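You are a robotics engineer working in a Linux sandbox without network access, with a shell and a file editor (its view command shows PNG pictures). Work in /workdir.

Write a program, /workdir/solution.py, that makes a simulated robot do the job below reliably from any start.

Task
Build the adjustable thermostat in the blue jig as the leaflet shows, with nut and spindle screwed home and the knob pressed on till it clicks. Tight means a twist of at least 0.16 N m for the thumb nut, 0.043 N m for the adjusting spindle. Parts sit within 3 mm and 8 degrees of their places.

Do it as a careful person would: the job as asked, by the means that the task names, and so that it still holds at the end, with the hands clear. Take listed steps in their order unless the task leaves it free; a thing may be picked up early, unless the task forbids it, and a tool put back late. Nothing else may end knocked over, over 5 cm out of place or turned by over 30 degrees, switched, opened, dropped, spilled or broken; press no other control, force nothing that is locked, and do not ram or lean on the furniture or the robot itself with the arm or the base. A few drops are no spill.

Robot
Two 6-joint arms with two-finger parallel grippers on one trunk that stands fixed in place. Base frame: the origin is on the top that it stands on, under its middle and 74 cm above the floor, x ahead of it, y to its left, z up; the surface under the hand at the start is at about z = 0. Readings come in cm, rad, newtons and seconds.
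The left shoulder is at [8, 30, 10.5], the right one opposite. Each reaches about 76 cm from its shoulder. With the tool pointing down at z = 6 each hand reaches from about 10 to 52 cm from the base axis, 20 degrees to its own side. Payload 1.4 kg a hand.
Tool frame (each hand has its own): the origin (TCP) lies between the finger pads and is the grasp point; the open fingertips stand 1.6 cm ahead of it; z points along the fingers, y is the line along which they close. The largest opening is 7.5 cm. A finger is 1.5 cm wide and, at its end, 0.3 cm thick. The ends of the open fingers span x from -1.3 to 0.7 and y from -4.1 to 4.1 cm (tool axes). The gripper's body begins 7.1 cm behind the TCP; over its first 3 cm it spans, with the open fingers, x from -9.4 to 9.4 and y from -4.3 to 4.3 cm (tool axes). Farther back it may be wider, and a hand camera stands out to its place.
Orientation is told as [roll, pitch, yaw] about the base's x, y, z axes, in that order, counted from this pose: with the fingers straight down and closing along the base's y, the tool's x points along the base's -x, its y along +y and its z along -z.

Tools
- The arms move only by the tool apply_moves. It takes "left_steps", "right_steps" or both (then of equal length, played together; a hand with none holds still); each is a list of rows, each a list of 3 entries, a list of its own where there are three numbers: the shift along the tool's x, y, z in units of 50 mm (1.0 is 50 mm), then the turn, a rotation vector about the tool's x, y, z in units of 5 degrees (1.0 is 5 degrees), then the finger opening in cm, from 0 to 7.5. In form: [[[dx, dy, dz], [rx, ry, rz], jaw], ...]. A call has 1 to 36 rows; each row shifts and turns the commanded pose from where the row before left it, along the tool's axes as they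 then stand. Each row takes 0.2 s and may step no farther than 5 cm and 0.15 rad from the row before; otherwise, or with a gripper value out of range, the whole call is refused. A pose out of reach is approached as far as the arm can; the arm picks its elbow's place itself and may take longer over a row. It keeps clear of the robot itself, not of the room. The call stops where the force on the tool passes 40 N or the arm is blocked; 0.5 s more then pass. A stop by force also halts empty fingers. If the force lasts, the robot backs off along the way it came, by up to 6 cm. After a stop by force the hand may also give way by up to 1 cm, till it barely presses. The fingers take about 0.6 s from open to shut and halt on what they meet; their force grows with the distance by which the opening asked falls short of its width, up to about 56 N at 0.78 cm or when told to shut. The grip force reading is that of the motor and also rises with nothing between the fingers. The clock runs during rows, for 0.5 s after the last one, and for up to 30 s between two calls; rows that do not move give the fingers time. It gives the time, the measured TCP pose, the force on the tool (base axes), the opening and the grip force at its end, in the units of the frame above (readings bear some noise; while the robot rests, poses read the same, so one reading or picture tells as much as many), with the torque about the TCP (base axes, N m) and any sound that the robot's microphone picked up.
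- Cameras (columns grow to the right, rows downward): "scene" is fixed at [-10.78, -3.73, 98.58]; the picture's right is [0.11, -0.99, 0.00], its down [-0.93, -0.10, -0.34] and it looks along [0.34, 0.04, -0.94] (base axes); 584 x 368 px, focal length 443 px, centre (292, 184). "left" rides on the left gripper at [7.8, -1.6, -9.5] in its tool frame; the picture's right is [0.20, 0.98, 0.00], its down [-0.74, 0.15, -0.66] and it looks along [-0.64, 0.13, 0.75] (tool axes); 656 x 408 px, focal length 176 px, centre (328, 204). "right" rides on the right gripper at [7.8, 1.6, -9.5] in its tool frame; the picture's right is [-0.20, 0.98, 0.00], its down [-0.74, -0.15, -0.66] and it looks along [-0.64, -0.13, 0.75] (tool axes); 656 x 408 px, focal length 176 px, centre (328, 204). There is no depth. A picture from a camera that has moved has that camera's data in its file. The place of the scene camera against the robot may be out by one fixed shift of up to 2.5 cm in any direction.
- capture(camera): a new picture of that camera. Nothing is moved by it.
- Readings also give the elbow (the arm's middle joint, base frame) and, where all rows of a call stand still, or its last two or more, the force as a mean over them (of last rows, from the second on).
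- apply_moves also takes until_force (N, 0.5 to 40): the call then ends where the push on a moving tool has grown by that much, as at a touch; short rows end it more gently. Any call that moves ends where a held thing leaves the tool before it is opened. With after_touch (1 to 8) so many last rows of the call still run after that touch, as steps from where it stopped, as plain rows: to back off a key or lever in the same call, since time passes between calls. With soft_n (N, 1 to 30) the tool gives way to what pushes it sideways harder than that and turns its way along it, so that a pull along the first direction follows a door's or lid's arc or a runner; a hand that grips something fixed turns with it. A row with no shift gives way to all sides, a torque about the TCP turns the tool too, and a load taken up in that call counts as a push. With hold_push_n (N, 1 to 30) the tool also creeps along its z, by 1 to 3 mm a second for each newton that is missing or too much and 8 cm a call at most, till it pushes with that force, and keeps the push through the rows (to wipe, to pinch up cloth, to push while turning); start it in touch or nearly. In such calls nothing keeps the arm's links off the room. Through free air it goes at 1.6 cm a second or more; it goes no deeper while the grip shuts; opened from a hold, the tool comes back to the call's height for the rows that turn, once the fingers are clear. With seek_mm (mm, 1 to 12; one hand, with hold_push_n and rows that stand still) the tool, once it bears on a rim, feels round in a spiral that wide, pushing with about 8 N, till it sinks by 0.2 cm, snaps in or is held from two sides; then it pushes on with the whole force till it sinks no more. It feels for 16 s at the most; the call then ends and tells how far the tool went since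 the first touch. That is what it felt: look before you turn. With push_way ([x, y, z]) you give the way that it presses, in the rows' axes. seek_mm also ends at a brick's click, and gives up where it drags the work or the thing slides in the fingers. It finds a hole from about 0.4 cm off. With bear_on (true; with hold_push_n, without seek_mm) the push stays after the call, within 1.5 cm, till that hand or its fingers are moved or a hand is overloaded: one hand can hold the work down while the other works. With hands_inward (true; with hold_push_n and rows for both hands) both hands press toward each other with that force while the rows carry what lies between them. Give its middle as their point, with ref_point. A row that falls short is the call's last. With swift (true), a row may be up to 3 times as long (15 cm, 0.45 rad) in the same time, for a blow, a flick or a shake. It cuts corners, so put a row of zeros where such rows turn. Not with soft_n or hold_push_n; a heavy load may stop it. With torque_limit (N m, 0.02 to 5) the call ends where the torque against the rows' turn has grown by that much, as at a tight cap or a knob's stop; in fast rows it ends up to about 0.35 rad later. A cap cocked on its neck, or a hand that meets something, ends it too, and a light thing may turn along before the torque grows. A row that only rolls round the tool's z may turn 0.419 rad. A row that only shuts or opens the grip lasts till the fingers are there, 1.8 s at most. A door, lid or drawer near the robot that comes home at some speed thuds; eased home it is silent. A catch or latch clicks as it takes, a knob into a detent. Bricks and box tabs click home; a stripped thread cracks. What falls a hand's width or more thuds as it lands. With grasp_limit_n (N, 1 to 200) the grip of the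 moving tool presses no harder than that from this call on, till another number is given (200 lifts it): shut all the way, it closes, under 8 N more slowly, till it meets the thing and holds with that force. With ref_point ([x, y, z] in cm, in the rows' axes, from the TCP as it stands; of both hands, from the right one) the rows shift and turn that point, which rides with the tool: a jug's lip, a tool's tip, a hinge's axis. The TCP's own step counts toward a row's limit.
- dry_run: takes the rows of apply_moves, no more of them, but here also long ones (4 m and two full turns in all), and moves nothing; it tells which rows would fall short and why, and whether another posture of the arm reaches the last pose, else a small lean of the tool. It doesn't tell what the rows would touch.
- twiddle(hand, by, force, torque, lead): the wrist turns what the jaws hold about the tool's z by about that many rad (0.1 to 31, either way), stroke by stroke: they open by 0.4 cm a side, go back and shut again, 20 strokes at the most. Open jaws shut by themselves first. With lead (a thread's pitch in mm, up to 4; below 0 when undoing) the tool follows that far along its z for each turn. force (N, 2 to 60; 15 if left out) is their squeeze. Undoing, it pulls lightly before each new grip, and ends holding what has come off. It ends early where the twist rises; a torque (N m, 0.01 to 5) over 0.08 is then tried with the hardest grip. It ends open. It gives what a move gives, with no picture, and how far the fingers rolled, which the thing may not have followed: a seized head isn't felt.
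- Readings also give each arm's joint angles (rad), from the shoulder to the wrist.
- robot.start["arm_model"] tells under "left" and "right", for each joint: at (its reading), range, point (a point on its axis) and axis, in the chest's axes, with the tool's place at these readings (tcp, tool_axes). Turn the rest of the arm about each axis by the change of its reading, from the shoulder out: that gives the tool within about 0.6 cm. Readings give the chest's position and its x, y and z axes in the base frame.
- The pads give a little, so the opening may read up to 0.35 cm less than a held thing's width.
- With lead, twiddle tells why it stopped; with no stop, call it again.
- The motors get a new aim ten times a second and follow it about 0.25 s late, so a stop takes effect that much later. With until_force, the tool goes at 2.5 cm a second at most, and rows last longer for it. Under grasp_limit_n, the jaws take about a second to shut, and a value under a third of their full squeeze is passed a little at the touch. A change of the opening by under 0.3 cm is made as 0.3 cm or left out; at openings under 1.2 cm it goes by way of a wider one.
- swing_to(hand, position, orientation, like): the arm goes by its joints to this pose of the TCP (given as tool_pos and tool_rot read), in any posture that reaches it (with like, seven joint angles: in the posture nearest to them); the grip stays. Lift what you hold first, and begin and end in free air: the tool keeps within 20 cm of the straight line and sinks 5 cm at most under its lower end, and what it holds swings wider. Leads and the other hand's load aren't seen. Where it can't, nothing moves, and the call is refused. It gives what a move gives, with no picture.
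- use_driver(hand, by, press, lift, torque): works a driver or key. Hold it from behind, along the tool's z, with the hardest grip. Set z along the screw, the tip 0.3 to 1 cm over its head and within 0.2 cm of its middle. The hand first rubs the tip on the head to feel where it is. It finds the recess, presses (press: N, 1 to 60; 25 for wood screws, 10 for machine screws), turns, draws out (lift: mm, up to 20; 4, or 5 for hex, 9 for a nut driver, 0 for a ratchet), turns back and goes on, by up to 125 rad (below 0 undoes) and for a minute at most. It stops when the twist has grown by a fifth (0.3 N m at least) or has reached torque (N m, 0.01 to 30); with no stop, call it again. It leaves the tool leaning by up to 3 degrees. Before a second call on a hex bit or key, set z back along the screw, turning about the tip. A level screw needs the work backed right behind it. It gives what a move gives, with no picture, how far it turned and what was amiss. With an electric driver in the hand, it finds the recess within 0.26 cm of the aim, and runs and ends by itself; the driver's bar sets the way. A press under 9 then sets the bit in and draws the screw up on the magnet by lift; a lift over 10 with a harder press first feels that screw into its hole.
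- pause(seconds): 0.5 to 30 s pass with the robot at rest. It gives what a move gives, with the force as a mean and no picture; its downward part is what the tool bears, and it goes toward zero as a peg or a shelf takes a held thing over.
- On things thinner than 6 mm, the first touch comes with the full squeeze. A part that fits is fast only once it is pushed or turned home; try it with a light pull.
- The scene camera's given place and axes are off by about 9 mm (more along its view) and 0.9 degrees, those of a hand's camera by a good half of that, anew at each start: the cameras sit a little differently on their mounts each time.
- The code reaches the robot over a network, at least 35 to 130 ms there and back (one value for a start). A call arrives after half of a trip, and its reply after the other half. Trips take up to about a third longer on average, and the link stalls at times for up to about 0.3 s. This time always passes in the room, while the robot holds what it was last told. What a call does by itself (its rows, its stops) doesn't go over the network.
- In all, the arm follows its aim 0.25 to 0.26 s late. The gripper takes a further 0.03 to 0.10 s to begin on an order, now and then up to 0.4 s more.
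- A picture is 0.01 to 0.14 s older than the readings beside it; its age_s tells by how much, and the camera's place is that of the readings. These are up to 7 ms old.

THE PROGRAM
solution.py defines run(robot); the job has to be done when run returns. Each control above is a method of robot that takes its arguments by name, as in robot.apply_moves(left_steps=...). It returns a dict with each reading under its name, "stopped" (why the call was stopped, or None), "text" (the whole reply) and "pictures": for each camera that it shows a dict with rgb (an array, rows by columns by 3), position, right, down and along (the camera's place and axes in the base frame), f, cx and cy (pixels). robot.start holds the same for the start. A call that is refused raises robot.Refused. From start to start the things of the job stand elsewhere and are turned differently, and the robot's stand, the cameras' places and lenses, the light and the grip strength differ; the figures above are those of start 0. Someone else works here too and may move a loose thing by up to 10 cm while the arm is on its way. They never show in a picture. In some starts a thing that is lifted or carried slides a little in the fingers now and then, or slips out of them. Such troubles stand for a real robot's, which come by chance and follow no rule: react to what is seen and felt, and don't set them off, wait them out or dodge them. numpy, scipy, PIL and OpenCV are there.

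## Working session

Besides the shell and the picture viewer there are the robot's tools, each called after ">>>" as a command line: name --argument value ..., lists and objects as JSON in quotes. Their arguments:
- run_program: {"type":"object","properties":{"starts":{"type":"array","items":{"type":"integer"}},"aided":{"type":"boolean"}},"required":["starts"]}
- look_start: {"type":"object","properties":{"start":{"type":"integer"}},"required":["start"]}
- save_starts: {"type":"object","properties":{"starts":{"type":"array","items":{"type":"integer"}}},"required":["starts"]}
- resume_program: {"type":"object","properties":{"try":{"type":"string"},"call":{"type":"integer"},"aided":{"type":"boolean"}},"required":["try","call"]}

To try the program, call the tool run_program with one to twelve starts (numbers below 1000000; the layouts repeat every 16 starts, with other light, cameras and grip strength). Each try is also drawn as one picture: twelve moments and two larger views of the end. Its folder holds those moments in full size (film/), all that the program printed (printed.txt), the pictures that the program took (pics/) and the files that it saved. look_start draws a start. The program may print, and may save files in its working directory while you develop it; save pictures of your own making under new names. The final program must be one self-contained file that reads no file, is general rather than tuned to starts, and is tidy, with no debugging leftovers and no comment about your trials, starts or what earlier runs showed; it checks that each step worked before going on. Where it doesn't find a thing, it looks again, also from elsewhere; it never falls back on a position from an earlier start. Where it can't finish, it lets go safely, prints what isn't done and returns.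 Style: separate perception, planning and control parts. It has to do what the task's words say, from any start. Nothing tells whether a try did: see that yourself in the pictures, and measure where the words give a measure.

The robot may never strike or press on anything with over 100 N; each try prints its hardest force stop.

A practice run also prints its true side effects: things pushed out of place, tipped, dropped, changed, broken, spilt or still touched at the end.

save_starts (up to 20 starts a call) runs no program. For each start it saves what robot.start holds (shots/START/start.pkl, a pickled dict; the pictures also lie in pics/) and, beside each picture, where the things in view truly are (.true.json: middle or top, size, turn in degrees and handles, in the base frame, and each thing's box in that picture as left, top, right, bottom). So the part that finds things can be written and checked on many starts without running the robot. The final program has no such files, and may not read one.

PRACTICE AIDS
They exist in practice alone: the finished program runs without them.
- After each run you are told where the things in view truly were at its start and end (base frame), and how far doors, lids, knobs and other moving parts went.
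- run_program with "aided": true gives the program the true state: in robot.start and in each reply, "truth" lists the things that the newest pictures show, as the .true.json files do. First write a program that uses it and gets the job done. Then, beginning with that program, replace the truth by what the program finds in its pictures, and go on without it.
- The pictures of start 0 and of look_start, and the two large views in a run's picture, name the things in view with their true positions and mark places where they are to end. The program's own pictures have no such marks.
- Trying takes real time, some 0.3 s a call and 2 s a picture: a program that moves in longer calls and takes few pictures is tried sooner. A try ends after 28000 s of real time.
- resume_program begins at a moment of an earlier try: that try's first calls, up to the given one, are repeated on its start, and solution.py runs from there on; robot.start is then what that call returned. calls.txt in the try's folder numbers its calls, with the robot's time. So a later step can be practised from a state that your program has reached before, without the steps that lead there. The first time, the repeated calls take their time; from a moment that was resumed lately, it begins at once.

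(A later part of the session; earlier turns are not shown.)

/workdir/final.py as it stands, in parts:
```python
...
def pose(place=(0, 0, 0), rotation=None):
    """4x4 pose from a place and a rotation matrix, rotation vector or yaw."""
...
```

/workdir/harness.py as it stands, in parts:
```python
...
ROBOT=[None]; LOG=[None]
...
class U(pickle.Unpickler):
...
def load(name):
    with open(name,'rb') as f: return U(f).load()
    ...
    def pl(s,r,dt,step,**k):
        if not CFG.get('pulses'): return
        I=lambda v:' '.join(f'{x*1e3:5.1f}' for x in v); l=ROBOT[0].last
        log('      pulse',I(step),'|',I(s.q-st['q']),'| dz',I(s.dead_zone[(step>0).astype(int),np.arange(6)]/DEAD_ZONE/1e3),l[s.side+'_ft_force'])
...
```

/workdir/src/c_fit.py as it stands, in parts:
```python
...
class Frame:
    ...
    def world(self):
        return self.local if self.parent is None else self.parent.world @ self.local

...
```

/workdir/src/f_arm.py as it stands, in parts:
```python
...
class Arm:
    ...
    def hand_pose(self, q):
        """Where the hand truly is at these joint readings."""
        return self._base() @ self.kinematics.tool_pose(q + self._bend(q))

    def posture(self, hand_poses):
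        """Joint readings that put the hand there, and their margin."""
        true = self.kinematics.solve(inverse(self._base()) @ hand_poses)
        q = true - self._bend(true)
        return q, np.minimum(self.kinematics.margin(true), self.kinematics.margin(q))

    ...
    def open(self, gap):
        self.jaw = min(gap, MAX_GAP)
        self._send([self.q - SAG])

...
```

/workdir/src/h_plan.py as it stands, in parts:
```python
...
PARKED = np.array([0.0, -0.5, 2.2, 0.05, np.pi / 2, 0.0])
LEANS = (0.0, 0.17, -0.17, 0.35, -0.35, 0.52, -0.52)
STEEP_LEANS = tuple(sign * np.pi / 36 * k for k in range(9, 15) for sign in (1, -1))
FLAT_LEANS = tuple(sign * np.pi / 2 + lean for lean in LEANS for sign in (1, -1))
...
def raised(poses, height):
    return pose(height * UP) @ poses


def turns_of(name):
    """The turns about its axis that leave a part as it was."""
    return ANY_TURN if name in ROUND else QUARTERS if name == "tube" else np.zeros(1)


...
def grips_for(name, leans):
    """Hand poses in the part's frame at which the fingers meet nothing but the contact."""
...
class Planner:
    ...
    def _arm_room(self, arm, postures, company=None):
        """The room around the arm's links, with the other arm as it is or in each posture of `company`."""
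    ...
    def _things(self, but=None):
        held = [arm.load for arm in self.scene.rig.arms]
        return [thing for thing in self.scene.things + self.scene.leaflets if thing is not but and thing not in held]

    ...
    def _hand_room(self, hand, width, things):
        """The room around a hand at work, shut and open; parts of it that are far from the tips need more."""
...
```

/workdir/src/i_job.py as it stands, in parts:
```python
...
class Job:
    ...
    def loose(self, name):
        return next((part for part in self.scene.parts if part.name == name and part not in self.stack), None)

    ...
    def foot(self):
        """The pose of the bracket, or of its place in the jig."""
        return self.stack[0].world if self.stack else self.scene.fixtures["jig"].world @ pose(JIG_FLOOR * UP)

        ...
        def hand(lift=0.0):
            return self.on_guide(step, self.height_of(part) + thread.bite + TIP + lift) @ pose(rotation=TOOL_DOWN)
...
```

```bash
cd /workdir && cat > t44.py <<'E'
from harness import *
import h_plan,harness
class R:
    Refused=Exception; start={}; calls=0
    def dry_run(s,**k): return {'text':''}
harness.ROBOT[0]=R()
job=load('runs/029_start7/ck_9.pkl')[0]; pl=job.planner
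for a in job.rig.arms:
    a.q=PARKED.copy(); a.hand.local=a.hand_pose(a.q); print(a.foot.place,a.kinematics.range.T)
for name,leans in (('spindle',sorted(FLAT_LEANS+STEEP_LEANS)),('knob',LEANS)):
  part=job.loose(name); print(part.world,part.middle)
  turns=np.array([pose(rotation=angle) for angle in turns_of(part.name)])
  for grip in grips_for(name,tuple(leans)):
    for arm in job.rig.arms:
        hands=part.world@turns@grip.hand
        postures, margins = arm.posture(np.array([hands, raised(hands, 2.0)]))
        room = pl._arm_room(arm, postures, [PARKED]).min(0)
        ok=np.flatnonzero((np.abs(hands[:,2,1])<.3)&(hands[:,2,2]<-.3)&(margins.min(0)>-.02))
        for k in ok[np.argsort(-room[ok])][:3]: print(name,arm.side,f'lean {np.degrees(grip.lean):.0f} z',hands[k,:3,2],'x',hands[k,:3,0],f'lvl {hands[k,2,1]:.2f} margin {margins[0,k]:.2f} {margins[1,k]:.2f} room {room[k]:.1f} hand {pl._hand_room(hands[k],grip.width,pl._things(part)):.2f}')
E
./py t44.py; grep -h objection runs/02[5-9]*/log.txt | sed 's/.*objection [0-9]* //' | sed 's/[0-9.]\+/N/g' | sort | uniq -c | sort -rn | head -8 | cut -c1-300
```

```text
[ 6.   29.99  0.  ] [[-2.58 -1.54  0.03 -1.54  0.03 -2.06]
 [ 3.02  2.06  3.05  1.54  3.11  2.06]]
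[  6.   -30.01   0.  ] [[-2.58 -1.54  0.03 -1.54  0.03 -2.06]
 [ 3.02  2.06  3.05  1.54  3.11  2.06]]
[[ -0.     0.78  -0.62  19.26]
 [ -0.    -0.62  -0.78 -22.43]
 [ -1.     0.     0.     0.92]
 [  0.     0.     0.     1.  ]] [ 17.8  -24.26   0.93]
spindle left lean -120 z [-0.14 -0.53 -0.84] x [ 0.64  0.6  -0.48] lvl 0.26 margin 0.39 0.35 room -0.4 hand -0.18
spindle left lean -110 z [-0.03 -0.42 -0.91] x [ 0.65  0.68 -0.34] lvl 0.26 margin 0.21 0.16 room -2.1 hand -0.10
spindle right lean -80 z [-0.1   0.29 -0.95] x [0.65 0.74 0.16] lvl -0.26 margin 0.01 0.01 room -2.3 hand -0.25
spindle right lean -70 z [ 0.02  0.42 -0.91] x [0.66 0.68 0.33] lvl -0.26 margin 0.09 0.13 room -3.6 hand -0.19
spindle right lean -70 z [ 0.21  0.26 -0.94] x [0.59 0.74 0.34] lvl 0.00 margin 0.03 0.03 room -5.0 hand -0.10
spindle right lean -70 z [ 0.02  0.42 -0.91] x [0.66 0.68 0.33] lvl -0.26 margin 0.09 0.13 room -3.6 hand -0.19
spindle right lean -70 z [ 0.21  0.27 -0.94] x [0.59 0.74 0.34] lvl 0.00 margin 0.03 0.03 room -5.0 hand -0.10
spindle right lean -65 z [ 0.08  0.47 -0.88] x [0.65 0.64 0.4 ] lvl -0.26 margin 0.08 0.11 room -4.2 hand -0.15
spindle right lean -65 z [ 0.26  0.33 -0.91] x [0.57 0.71 0.42] lvl 0.00 margin 0.01 0.01 room -5.6 hand -0.10
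spindle right lean -60 z [ 0.13  0.53 -0.84] x [0.64 0.6  0.48] lvl -0.26 margin 0.06 0.09 room -4.7 hand -0.12
spindle right lean -60 z [ 0.31  0.39 -0.87] x [0.54 0.68 0.49] lvl 0.00 margin 0.00 0.01 room -6.0 hand -0.10
spindle right lean -60 z [ 0.13  0.53 -0.84] x [0.64 0.6  0.48] lvl -0.26 margin 0.06 0.09 room -4.8 hand -0.11
spindle right lean -60 z [ 0.31  0.39 -0.87] x [0.54 0.68 0.5 ] lvl 0.00 margin 0.00 0.01 room -6.0 hand -0.10
spindle right lean -55 z [ 0.19  0.58 -0.79] x [0.63 0.55 0.55] lvl -0.26 margin 0.05 0.07 room -5.2 hand -0.39
spindle right lean -55 z [ 0.35  0.45 -0.82] x [0.51 0.64 0.57] lvl 0.00 margin 0.01 0.01 room -6.3 hand -0.10
spindle right lean -50 z [ 0.24  0.62 -0.74] x [0.61 0.5  0.62] lvl -0.26 margin 0.04 0.06 room -5.5 hand -1.42
spindle right lean -50 z [ 0.4   0.5  -0.77] x [0.48 0.6  0.64] lvl 0.00 margin 0.00 0.02 room -6.5 hand -0.10
spindle right lean -45 z [ 0.3   0.66 -0.69] x [0.59 0.44 0.68] lvl -0.26 margin 0.03 0.05 room -5.9 hand -2.45
spindle right lean -45 z [ 0.44  0.55 -0.71] x [0.44 0.56 0.7 ] lvl 0.00 margin -0.00 0.02 room -6.8 hand -1.12
spindle right lean 45 z [ 0.3   0.66 -0.69] x [-0.59 -0.44 -0.68] lvl 0.26 margin 0.09 0.13 room -3.0 hand -0.26
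spindle right lean 45 z [ 0.44  0.55 -0.71] x [-0.44 -0.56 -0.7 ] lvl -0.00 margin 0.04 0.05 room -3.6 hand 0.04
spindle right lean 50 z [ 0.24  0.62 -0.74] x [-0.61 -0.5  -0.62] lvl 0.26 margin 0.11 0.15 room -2.9 hand -0.24
spindle right lean 50 z [ 0.4   0.5  -0.77] x [-0.48 -0.6  -0.64] lvl -0.00 margin 0.06 0.09 room -3.7 hand 0.02
spindle right lean 55 z [ 0.19  0.58 -0.79] x [-0.63 -0.55 -0.55] lvl 0.26 margin 0.13 0.17 room -2.6 hand -0.25
spindle right lean 55 z [ 0.35  0.45 -0.82] x [-0.51 -0.64 -0.57] lvl -0.00 margin 0.07 0.12 room -3.8 hand 0.01
spindle right lean 55 z [ 0.52  0.31 -0.79] x [-0.4  -0.74 -0.55] lvl -0.26 margin 0.04 0.04 room -4.9 hand -0.21
spindle right lean 60 z [ 0.13  0.53 -0.84] x [-0.64 -0.6  -0.48] lvl 0.26 margin 0.15 0.19 room -2.5 hand -0.28
spindle right lean 60 z [ 0.31  0.39 -0.87] x [-0.54 -0.68 -0.5 ] lvl -0.00 margin 0.09 0.14 room -4.0 hand -0.01
spindle right lean 60 z [ 0.48  0.25 -0.84] x [-0.44 -0.76 -0.48] lvl -0.26 margin 0.06 0.10 room -5.4 hand -0.18
spindle right lean 60 z [ 0.13  0.53 -0.84] x [-0.64 -0.6  -0.48] lvl 0.26 margin 0.15 0.20 room -2.5 hand -0.28
spindle right lean 60 z [ 0.31  0.39 -0.87] x [-0.54 -0.68 -0.49] lvl -0.00 margin 0.10 0.14 room -4.0 hand -0.02
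spindle right lean 60 z [ 0.48  0.25 -0.84] x [-0.44 -0.76 -0.48] lvl -0.26 margin 0.06 0.11 room -5.5 hand -0.18
spindle right lean 65 z [ 0.08  0.47 -0.88] x [-0.65 -0.64 -0.4 ] lvl 0.26 margin 0.18 0.22 room -2.2 hand -0.31
spindle right lean 65 z [ 0.26  0.33 -0.91] x [-0.57 -0.71 -0.42] lvl -0.00 margin 0.12 0.17 room -3.9 hand -0.09
spindle right lean 65 z [ 0.44  0.18 -0.88] x [-0.48 -0.78 -0.4 ] lvl -0.26 margin 0.08 0.13 room -5.7 hand -0.14
spindle right lean 70 z [ 0.02  0.42 -0.91] x [-0.66 -0.68 -0.33] lvl 0.26 margin 0.20 0.25 room -1.7 hand -0.33
spindle right lean 70 z [ 0.21  0.27 -0.94] x [-0.59 -0.74 -0.34] lvl -0.00 margin 0.15 0.19 room -3.6 hand -0.14
spindle right lean 70 z [ 0.4   0.11 -0.91] x [-0.52 -0.79 -0.33] lvl -0.26 margin 0.11 0.16 room -5.5 hand -0.10
spindle right lean 70 z [ 0.02  0.42 -0.91] x [-0.66 -0.68 -0.33] lvl 0.26 margin 0.20 0.25 room -1.7 hand -0.33
spindle right lean 70 z [ 0.21  0.26 -0.94] x [-0.59 -0.74 -0.34] lvl -0.00 margin 0.15 0.19 room -3.6 hand -0.15
spindle right lean 70 z [ 0.4   0.11 -0.91] x [-0.52 -0.79 -0.33] lvl -0.26 margin 0.11 0.16 room -5.5 hand -0.10
spindle right lean 80 z [-0.1   0.29 -0.95] x [-0.65 -0.74 -0.16] lvl 0.26 margin 0.27 0.32 room -0.6 hand -0.36
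spindle right lean 80 z [ 0.1   0.13 -0.99] x [-0.61 -0.77 -0.16] lvl -0.00 margin 0.21 0.26 room -2.7 hand -0.23
spindle right lean 80 z [ 0.3  -0.03 -0.95] x [-0.58 -0.8  -0.16] lvl -0.26 margin 0.17 0.22 room -4.6 hand 0.01
spindle right lean 90 z [-0.21  0.16 -0.97] x [-0.62 -0.78  0.  ] lvl 0.26 margin 0.34 0.38 room 0.4 hand -0.47
spindle right lean 90 z [-0. -0. -1.] x [-0.62 -0.78  0.  ] lvl -0.00 margin 0.28 0.33 room -2.0 hand -0.36
spindle right lean 90 z [ 0.2  -0.16 -0.97] x [-0.62 -0.78  0.  ] lvl -0.26 margin 0.25 0.29 room -4.3 hand -0.06
spindle right lean 100 z [-0.31  0.02 -0.95] x [-0.58 -0.8   0.17] lvl 0.26 margin 0.40 0.31 room 1.3 hand -0.71
spindle right lean 100 z [-0.11 -0.14 -0.98] x [-0.61 -0.77  0.17] lvl -0.00 margin 0.37 0.38 room -0.9 hand -0.38
spindle right lean 100 z [ 0.09 -0.29 -0.95] x [-0.65 -0.74  0.17] lvl -0.26 margin 0.33 0.37 room -2.8 hand -0.19
spindle right lean 110 z [-0.41 -0.12 -0.91] x [-0.51 -0.79  0.34] lvl 0.26 margin 0.32 0.23 room 2.0 hand -0.76
spindle right lean 110 z [-0.22 -0.27 -0.94] x [-0.58 -0.73  0.35] lvl -0.00 margin 0.38 0.29 room -0.2 hand -0.55
spindle right lean 110 z [-0.03 -0.42 -0.91] x [-0.65 -0.68  0.34] lvl -0.26 margin 0.41 0.32 room -1.8 hand -0.33
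spindle right lean 120 z [-0.49 -0.25 -0.84] x [-0.44 -0.76  0.48] lvl 0.26 margin 0.23 0.15 room 2.4 hand -1.04
spindle right lean 120 z [-0.31 -0.39 -0.87] x [-0.54 -0.68  0.5 ] lvl -0.00 margin 0.28 0.20 room 0.6 hand -0.79
spindle right lean 120 z [-0.14 -0.53 -0.84] x [-0.64 -0.6   0.48] lvl -0.26 margin 0.30 0.22 room -0.6 hand -0.56
[[  1.     0.     0.    20.89]
 [ -0.     1.    -0.01 -32.43]
 [ -0.     0.01   1.    -0.  ]
 [  0.     0.     0.     1.  ]] [ 20.9  -32.43   0.85]
knob right lean 0 z [-0.    0.01 -1.  ] x [-0.71 -0.71 -0.  ] lvl 0.01 margin 0.30 0.35 room 2.8 hand 0.28
knob right lean 0 z [-0.    0.01 -1.  ] x [-0.5  -0.87 -0.  ] lvl 0.01 margin 0.28 0.33 room 2.8 hand 0.28
knob right lean 0 z [-0.    0.01 -1.  ] x [-0.26 -0.97 -0.  ] lvl 0.01 margin 0.25 0.30 room 2.8 hand 0.03
knob right lean 10 z [-0.12 -0.11 -0.99] x [-0.7  -0.7   0.17] lvl 0.01 margin 0.36 0.41 room 2.8 hand 0.25
knob right lean 10 z [-0.09 -0.14 -0.99] x [-0.49 -0.85  0.17] lvl 0.01 margin 0.32 0.37 room 2.8 hand 0.25
knob right lean 10 z [-0.05 -0.16 -0.99] x [-0.25 -0.95  0.16] lvl 0.01 margin 0.28 0.32 room 2.8 hand 0.25
knob right lean -10 z [ 0.12  0.13 -0.99] x [-0.7  -0.7  -0.17] lvl 0.01 margin 0.24 0.29 room 2.8 hand 0.20
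knob right lean -10 z [ 0.08  0.15 -0.99] x [-0.49 -0.85 -0.17] lvl 0.01 margin 0.24 0.29 room 2.8 hand 0.20
knob right lean -10 z [ 0.04  0.17 -0.98] x [-0.26 -0.95 -0.17] lvl 0.01 margin 0.24 0.29 room 2.8 hand -1.12
knob right lean 20 z [-0.25 -0.24 -0.94] x [-0.66 -0.67  0.34] lvl 0.01 margin 0.43 0.34 room 2.8 hand 0.23
knob right lean 20 z [-0.   -0.34 -0.94] x [ 0.   -0.94  0.34] lvl 0.00 margin 0.25 0.29 room 2.8 hand 0.24
knob right lean 20 z [-0.09 -0.33 -0.94] x [-0.24 -0.91  0.34] lvl 0.01 margin 0.31 0.35 room 2.8 hand 0.24
knob right lean -20 z [ 0.24  0.25 -0.94] x [-0.67 -0.66 -0.34] lvl 0.01 margin 0.20 0.25 room 2.8 hand -0.55
knob right lean -20 z [ 0.17  0.3  -0.94] x [-0.47 -0.81 -0.35] lvl 0.01 margin 0.22 0.27 room 2.8 hand 0.19
knob right lean -20 z [ 0.08 -0.33 -0.94] x [-0.24  0.91 -0.34] lvl -0.00 margin 0.22 0.27 room 2.8 hand 0.19
knob right lean 30 z [-0.36 -0.35 -0.87] x [-0.61 -0.62  0.5 ] lvl 0.01 margin 0.34 0.26 room 2.8 hand -0.04
knob right lean 30 z [-0.   -0.49 -0.87] x [ 0.   -0.87  0.49] lvl 0.00 margin 0.27 0.30 room 2.8 hand 0.06
knob right lean 30 z [-0.13 -0.47 -0.87] x [-0.22 -0.84  0.49] lvl 0.01 margin 0.36 0.36 room 2.8 hand -0.04
knob right lean -30 z [ 0.35  0.36 -0.87] x [-0.62 -0.61 -0.5 ] lvl 0.01 margin 0.16 0.21 room 2.7 hand -1.05
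knob right lean -30 z [ 0.12 -0.47 -0.87] x [-0.23  0.84 -0.49] lvl -0.00 margin 0.20 0.25 room 2.6 hand 0.18
knob right lean -30 z [-0.13 -0.47 -0.87] x [ 0.22  0.84 -0.49] lvl -0.01 margin 0.02 0.02 room 2.5 hand 0.17
    437 right hand would fall short: row N, N, N, N, N, N, N, N, N, N, N, N, N, N, N, N, N, N, N, N, N, N, N, N (row N: the arm would meet the other arm; short by N cm and N rad; another posture of the arm reaches the
    290 left hand would fall short: row N (row N: joint N at its end (N is at the shoulder); short by N cm and N rad; another posture of the arm reaches the last pose)
    253 left hand would fall short: row N (row N: the arm would meet the robot's body; short by N cm and N rad; another posture of the arm reaches the last pose)
    213 right hand would fall short: row N (row N: joint N at its end (N is at the shoulder); short by N cm and N rad; another posture of the arm reaches the last pose)
    158 right hand would fall short: row N (row N: the arm would meet the robot's body; short by N cm and N rad; another posture of the arm reaches the last pose)
     40 right hand would fall short: row N, N, N, N, N, N, N, N, N, N, N, N, N, N, N, N, N, N, N, N, N, N, N (row N: the arm would meet the other arm; short by N cm and N rad; another posture of the arm reaches the las
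     21 left hand would fall short: row N, N, N, N, N, N, N, N, N, N, N, N, N, N, N, N, N, N, N, N, N, N, N (row N: the arm would meet the robot's body; short by N cm and N rad; another posture of the arm reaches the 
     19 left hand would fall short: row N (row N: the arm would meet the other arm; short by N cm and N rad; another posture of the arm reaches the last pose)
```

```bash
cd /workdir && python3 - <<'E'
import json,glob
t=json.load(open(glob.glob('shots/0/**/*scene*.true.json',recursive=True)[0])); t=t if isinstance(t,list) else t.get('things',t)
for x in t: print({k:v for k,v in x.items() if k not in('box',)})
E
cat ed.py; cat t12.py; grep -n "TEXT" runs/029_start7/log.txt | tail -3 | cut -c1-400; du -sh runs; df -h /workdir | tail -1
```

```text
{'name': 'thermostat bracket', 'centre': [39.5, 21.9, 2.1], 'size': [7.4, 2.2, 4.2], 'yaw': 18.0, 'tilt': 0, 'foot_top_z': [0.0, 4.2]}
{'name': 'bimetal strip', 'centre': [25.4, 30.6, 1.8], 'size': [5.5, 1.8, 0.7], 'yaw': -95.0, 'tilt': 0, 'foot_top_z': [1.4, 2.1]}
{'name': 'ceramic push pin', 'centre': [41.7, 2.5, 0.7], 'size': [0.4, 0.4, 1.3], 'yaw': 40.0, 'tilt': 0, 'foot_top_z': [0.0, 1.3]}
{'name': 'ceramic spacer', 'centre': [31.2, -9.3, 1.9], 'size': [2.2, 2.2, 0.6], 'yaw': -90.0, 'tilt': 0, 'foot_top_z': [1.6, 2.2]}
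{'name': 'copper contact blade', 'centre': [30.6, 30.4, 1.6], 'size': [6.5, 1.8, 0.4], 'yaw': -86.0, 'tilt': 0, 'foot_top_z': [1.4, 1.8]}
{'name': 'ceramic spacer', 'centre': [25.5, -8.9, 2.7], 'size': [2.2, 2.2, 0.6], 'yaw': -93.0, 'tilt': 0, 'foot_top_z': [2.4, 3.0]}
{'name': 'brass contact blade', 'centre': [35.0, 31.1, 1.4], 'size': [7.4, 1.8, 0.4], 'yaw': -91.0, 'tilt': 0, 'foot_top_z': [1.1, 1.6]}
{'name': 'ceramic spacer', 'centre': [25.5, -13.4, 2.7], 'size': [2.2, 2.2, 0.6], 'yaw': -90.0, 'tilt': 0, 'foot_top_z': [2.4, 3.0]}
{'name': 'steel bridge', 'centre': [39.8, 31.7, 1.8], 'size': [7.0, 1.8, 0.7], 'yaw': -88.0, 'tilt': 0, 'foot_top_z': [1.4, 2.1]}
{'name': 'washer', 'centre': [34.1, -5.9, 1.7], 'size': [1.4, 1.4, 0.2], 'yaw': -85.0, 'tilt': 0, 'foot_top_z': [1.6, 1.8]}
{'name': 'red stop ring', 'centre': [30.3, -13.4, 2.6], 'size': [2.4, 2.4, 0.4], 'yaw': -90.0, 'tilt': 0, 'foot_top_z': [2.4, 2.8]}
{'name': 'thumb nut', 'centre': [30.7, 19.0, 0.6], 'size': [2.4, 2.4, 1.2], 'yaw': -135.0, 'tilt': 0, 'foot_top_z': [0.0, 1.2]}
{'name': 'adjusting spindle', 'centre': [37.9, 6.4, 0.9], 'size': [1.8, 1.8, 4.7], 'yaw': 70.0, 'tilt': 90, 'foot_top_z': [0.0, 1.8]}
{'name': 'black knob', 'centre': [15.3, -11.0, 0.9], 'size': [2.6, 2.6, 1.7], 'yaw': -88.0, 'tilt': 0, 'foot_top_z': [0.0, 1.7]}
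{'name': 'stiff-lead thermostat', 'centre': [37.6, -31.2, 4.7], 'size': [3.0, 1.8, 9.4], 'yaw': -84.0, 'tilt': 0, 'foot_top_z': [0.0, 9.4]}
{'name': 'stiff-lead thermostat', 'centre': [37.6, -37.3, 4.7], 'size': [3.0, 1.8, 9.4], 'yaw': -103.0, 'tilt': 0, 'foot_top_z': [0.0, 9.4]}
def sub(path,a,b):
    s=open(path).read(); assert s.count(a)==1,(path,a,s.count(a)); open(path,'w').write(s.replace(a,b))
def between(path,a,b,new):
    s=open(path).read(); i=s.index(a); j=s.index(b,i) if b else len(s); open(path,'w').write(s[:i]+new+s[j:])
A,B,C,D,E_,F,G,H,I=('src/'+n+'.py' for n in 'a_geometry b_models c_fit d_find e_kinematics f_arm g_scene h_plan i_job'.split())
from t9 import *
import g_scene
def one(run,names=None):
    s,stills,truth=stills_of(run); tp=truth_parts(s,truth); s.parts=[]
    job=Job.__new__(Job); job.scene=s; job.rig=s.rig
    area=job.open_table()&around(s.fixtures['jig'].place-(0,8,0),40.0); line=[]; extra=[]; t=time.time()
    for name in sorted([st.name for st in STEPS],key=BY_SIZE.index):
        if names and name not in names:
            p=next(p for p in tp if p.name==name and not hasattr(p,'used')); p.used=1; s.parts.append(p); continue
        for x in stills: x.blot_out(s.parts)
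        places=resting_places(area,list(s.fixtures.values()),SHAPES[name].radius<2)
        g=guess_part(stills,name,['lying' if name=='spindle' else 'upright'],places,s.things+s.leaflets)
        def ok(w): return any(p.name==name and np.linalg.norm(carry(w,p.shape.middle)-p.middle)<.9 and (name in ROUND+('tube',) and name!='spindle' or np.linalg.norm((carry(w,[1,0,1])-carry(p.world,[1,0,1]) if name!='spindle' else w[:3,3]-p.place))<1.3) for p in tp)
        tr=max([x.score for x in g if ok(x.where)],default=0); fa=max([x.score for x in g if not ok(x.where)],default=0)
        line.append(f"{name[:4]} {tr:.2f}/{fa:.2f}"+('!' if tr<fa+.1 or tr<1.05 else ''))
        for x in g:
            if not ok(x.where) and x.score>.95:
                m=carry(x.where,SHAPES[name].middle); p=min(tp,key=lambda p:np.linalg.norm(p.middle-m)); 
                if p.name!=name or name=='spindle' or np.linalg.norm(p.middle-m)>2: extra.append(f'{name} {x.score:.2f} at {m.round(1)} near {p.name} {np.linalg.norm(p.middle-m):.1f}'+(f' axis {x.where[:3,2]@p.world[:3,2]:.1f}' if name=='spindle' else '')); break
        if g: s.parts.append(Frame(g[0].where,None,SHAPES[name],name))
    print(run[5:],f'{time.time()-t:.0f}s',' '.join(line) if not os.environ.get('X') else ' | '.join(extra),flush=True)
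if __name__=='__main__':
    import multiprocessing as mp
    runs=[r for r in sorted(glob.glob('runs/'+sys.argv[1])) if os.path.exists(r+'/stills.pkl')]
    with mp.Pool(2) as p: p.starmap(one,[(r,sys.argv[2:]) for r in runs],1)
664:[1611 1307s] TEXT apply_moves stopped in row 10 (left hand): the held thing left the tool; the commanded pose is now the measured one ["left joints allow a turn about the tool's z of: [1.396, -2.793]", 'stopped in row 10 (left hand): the held thing left the tool; the commanded pose is now the measured one'] ["left joints allow a turn about the tool's z of", 'stopped in row 10 (left hand)']
7.9G	runs
/dev/vda        252G  9.8G   72G  12% /
```

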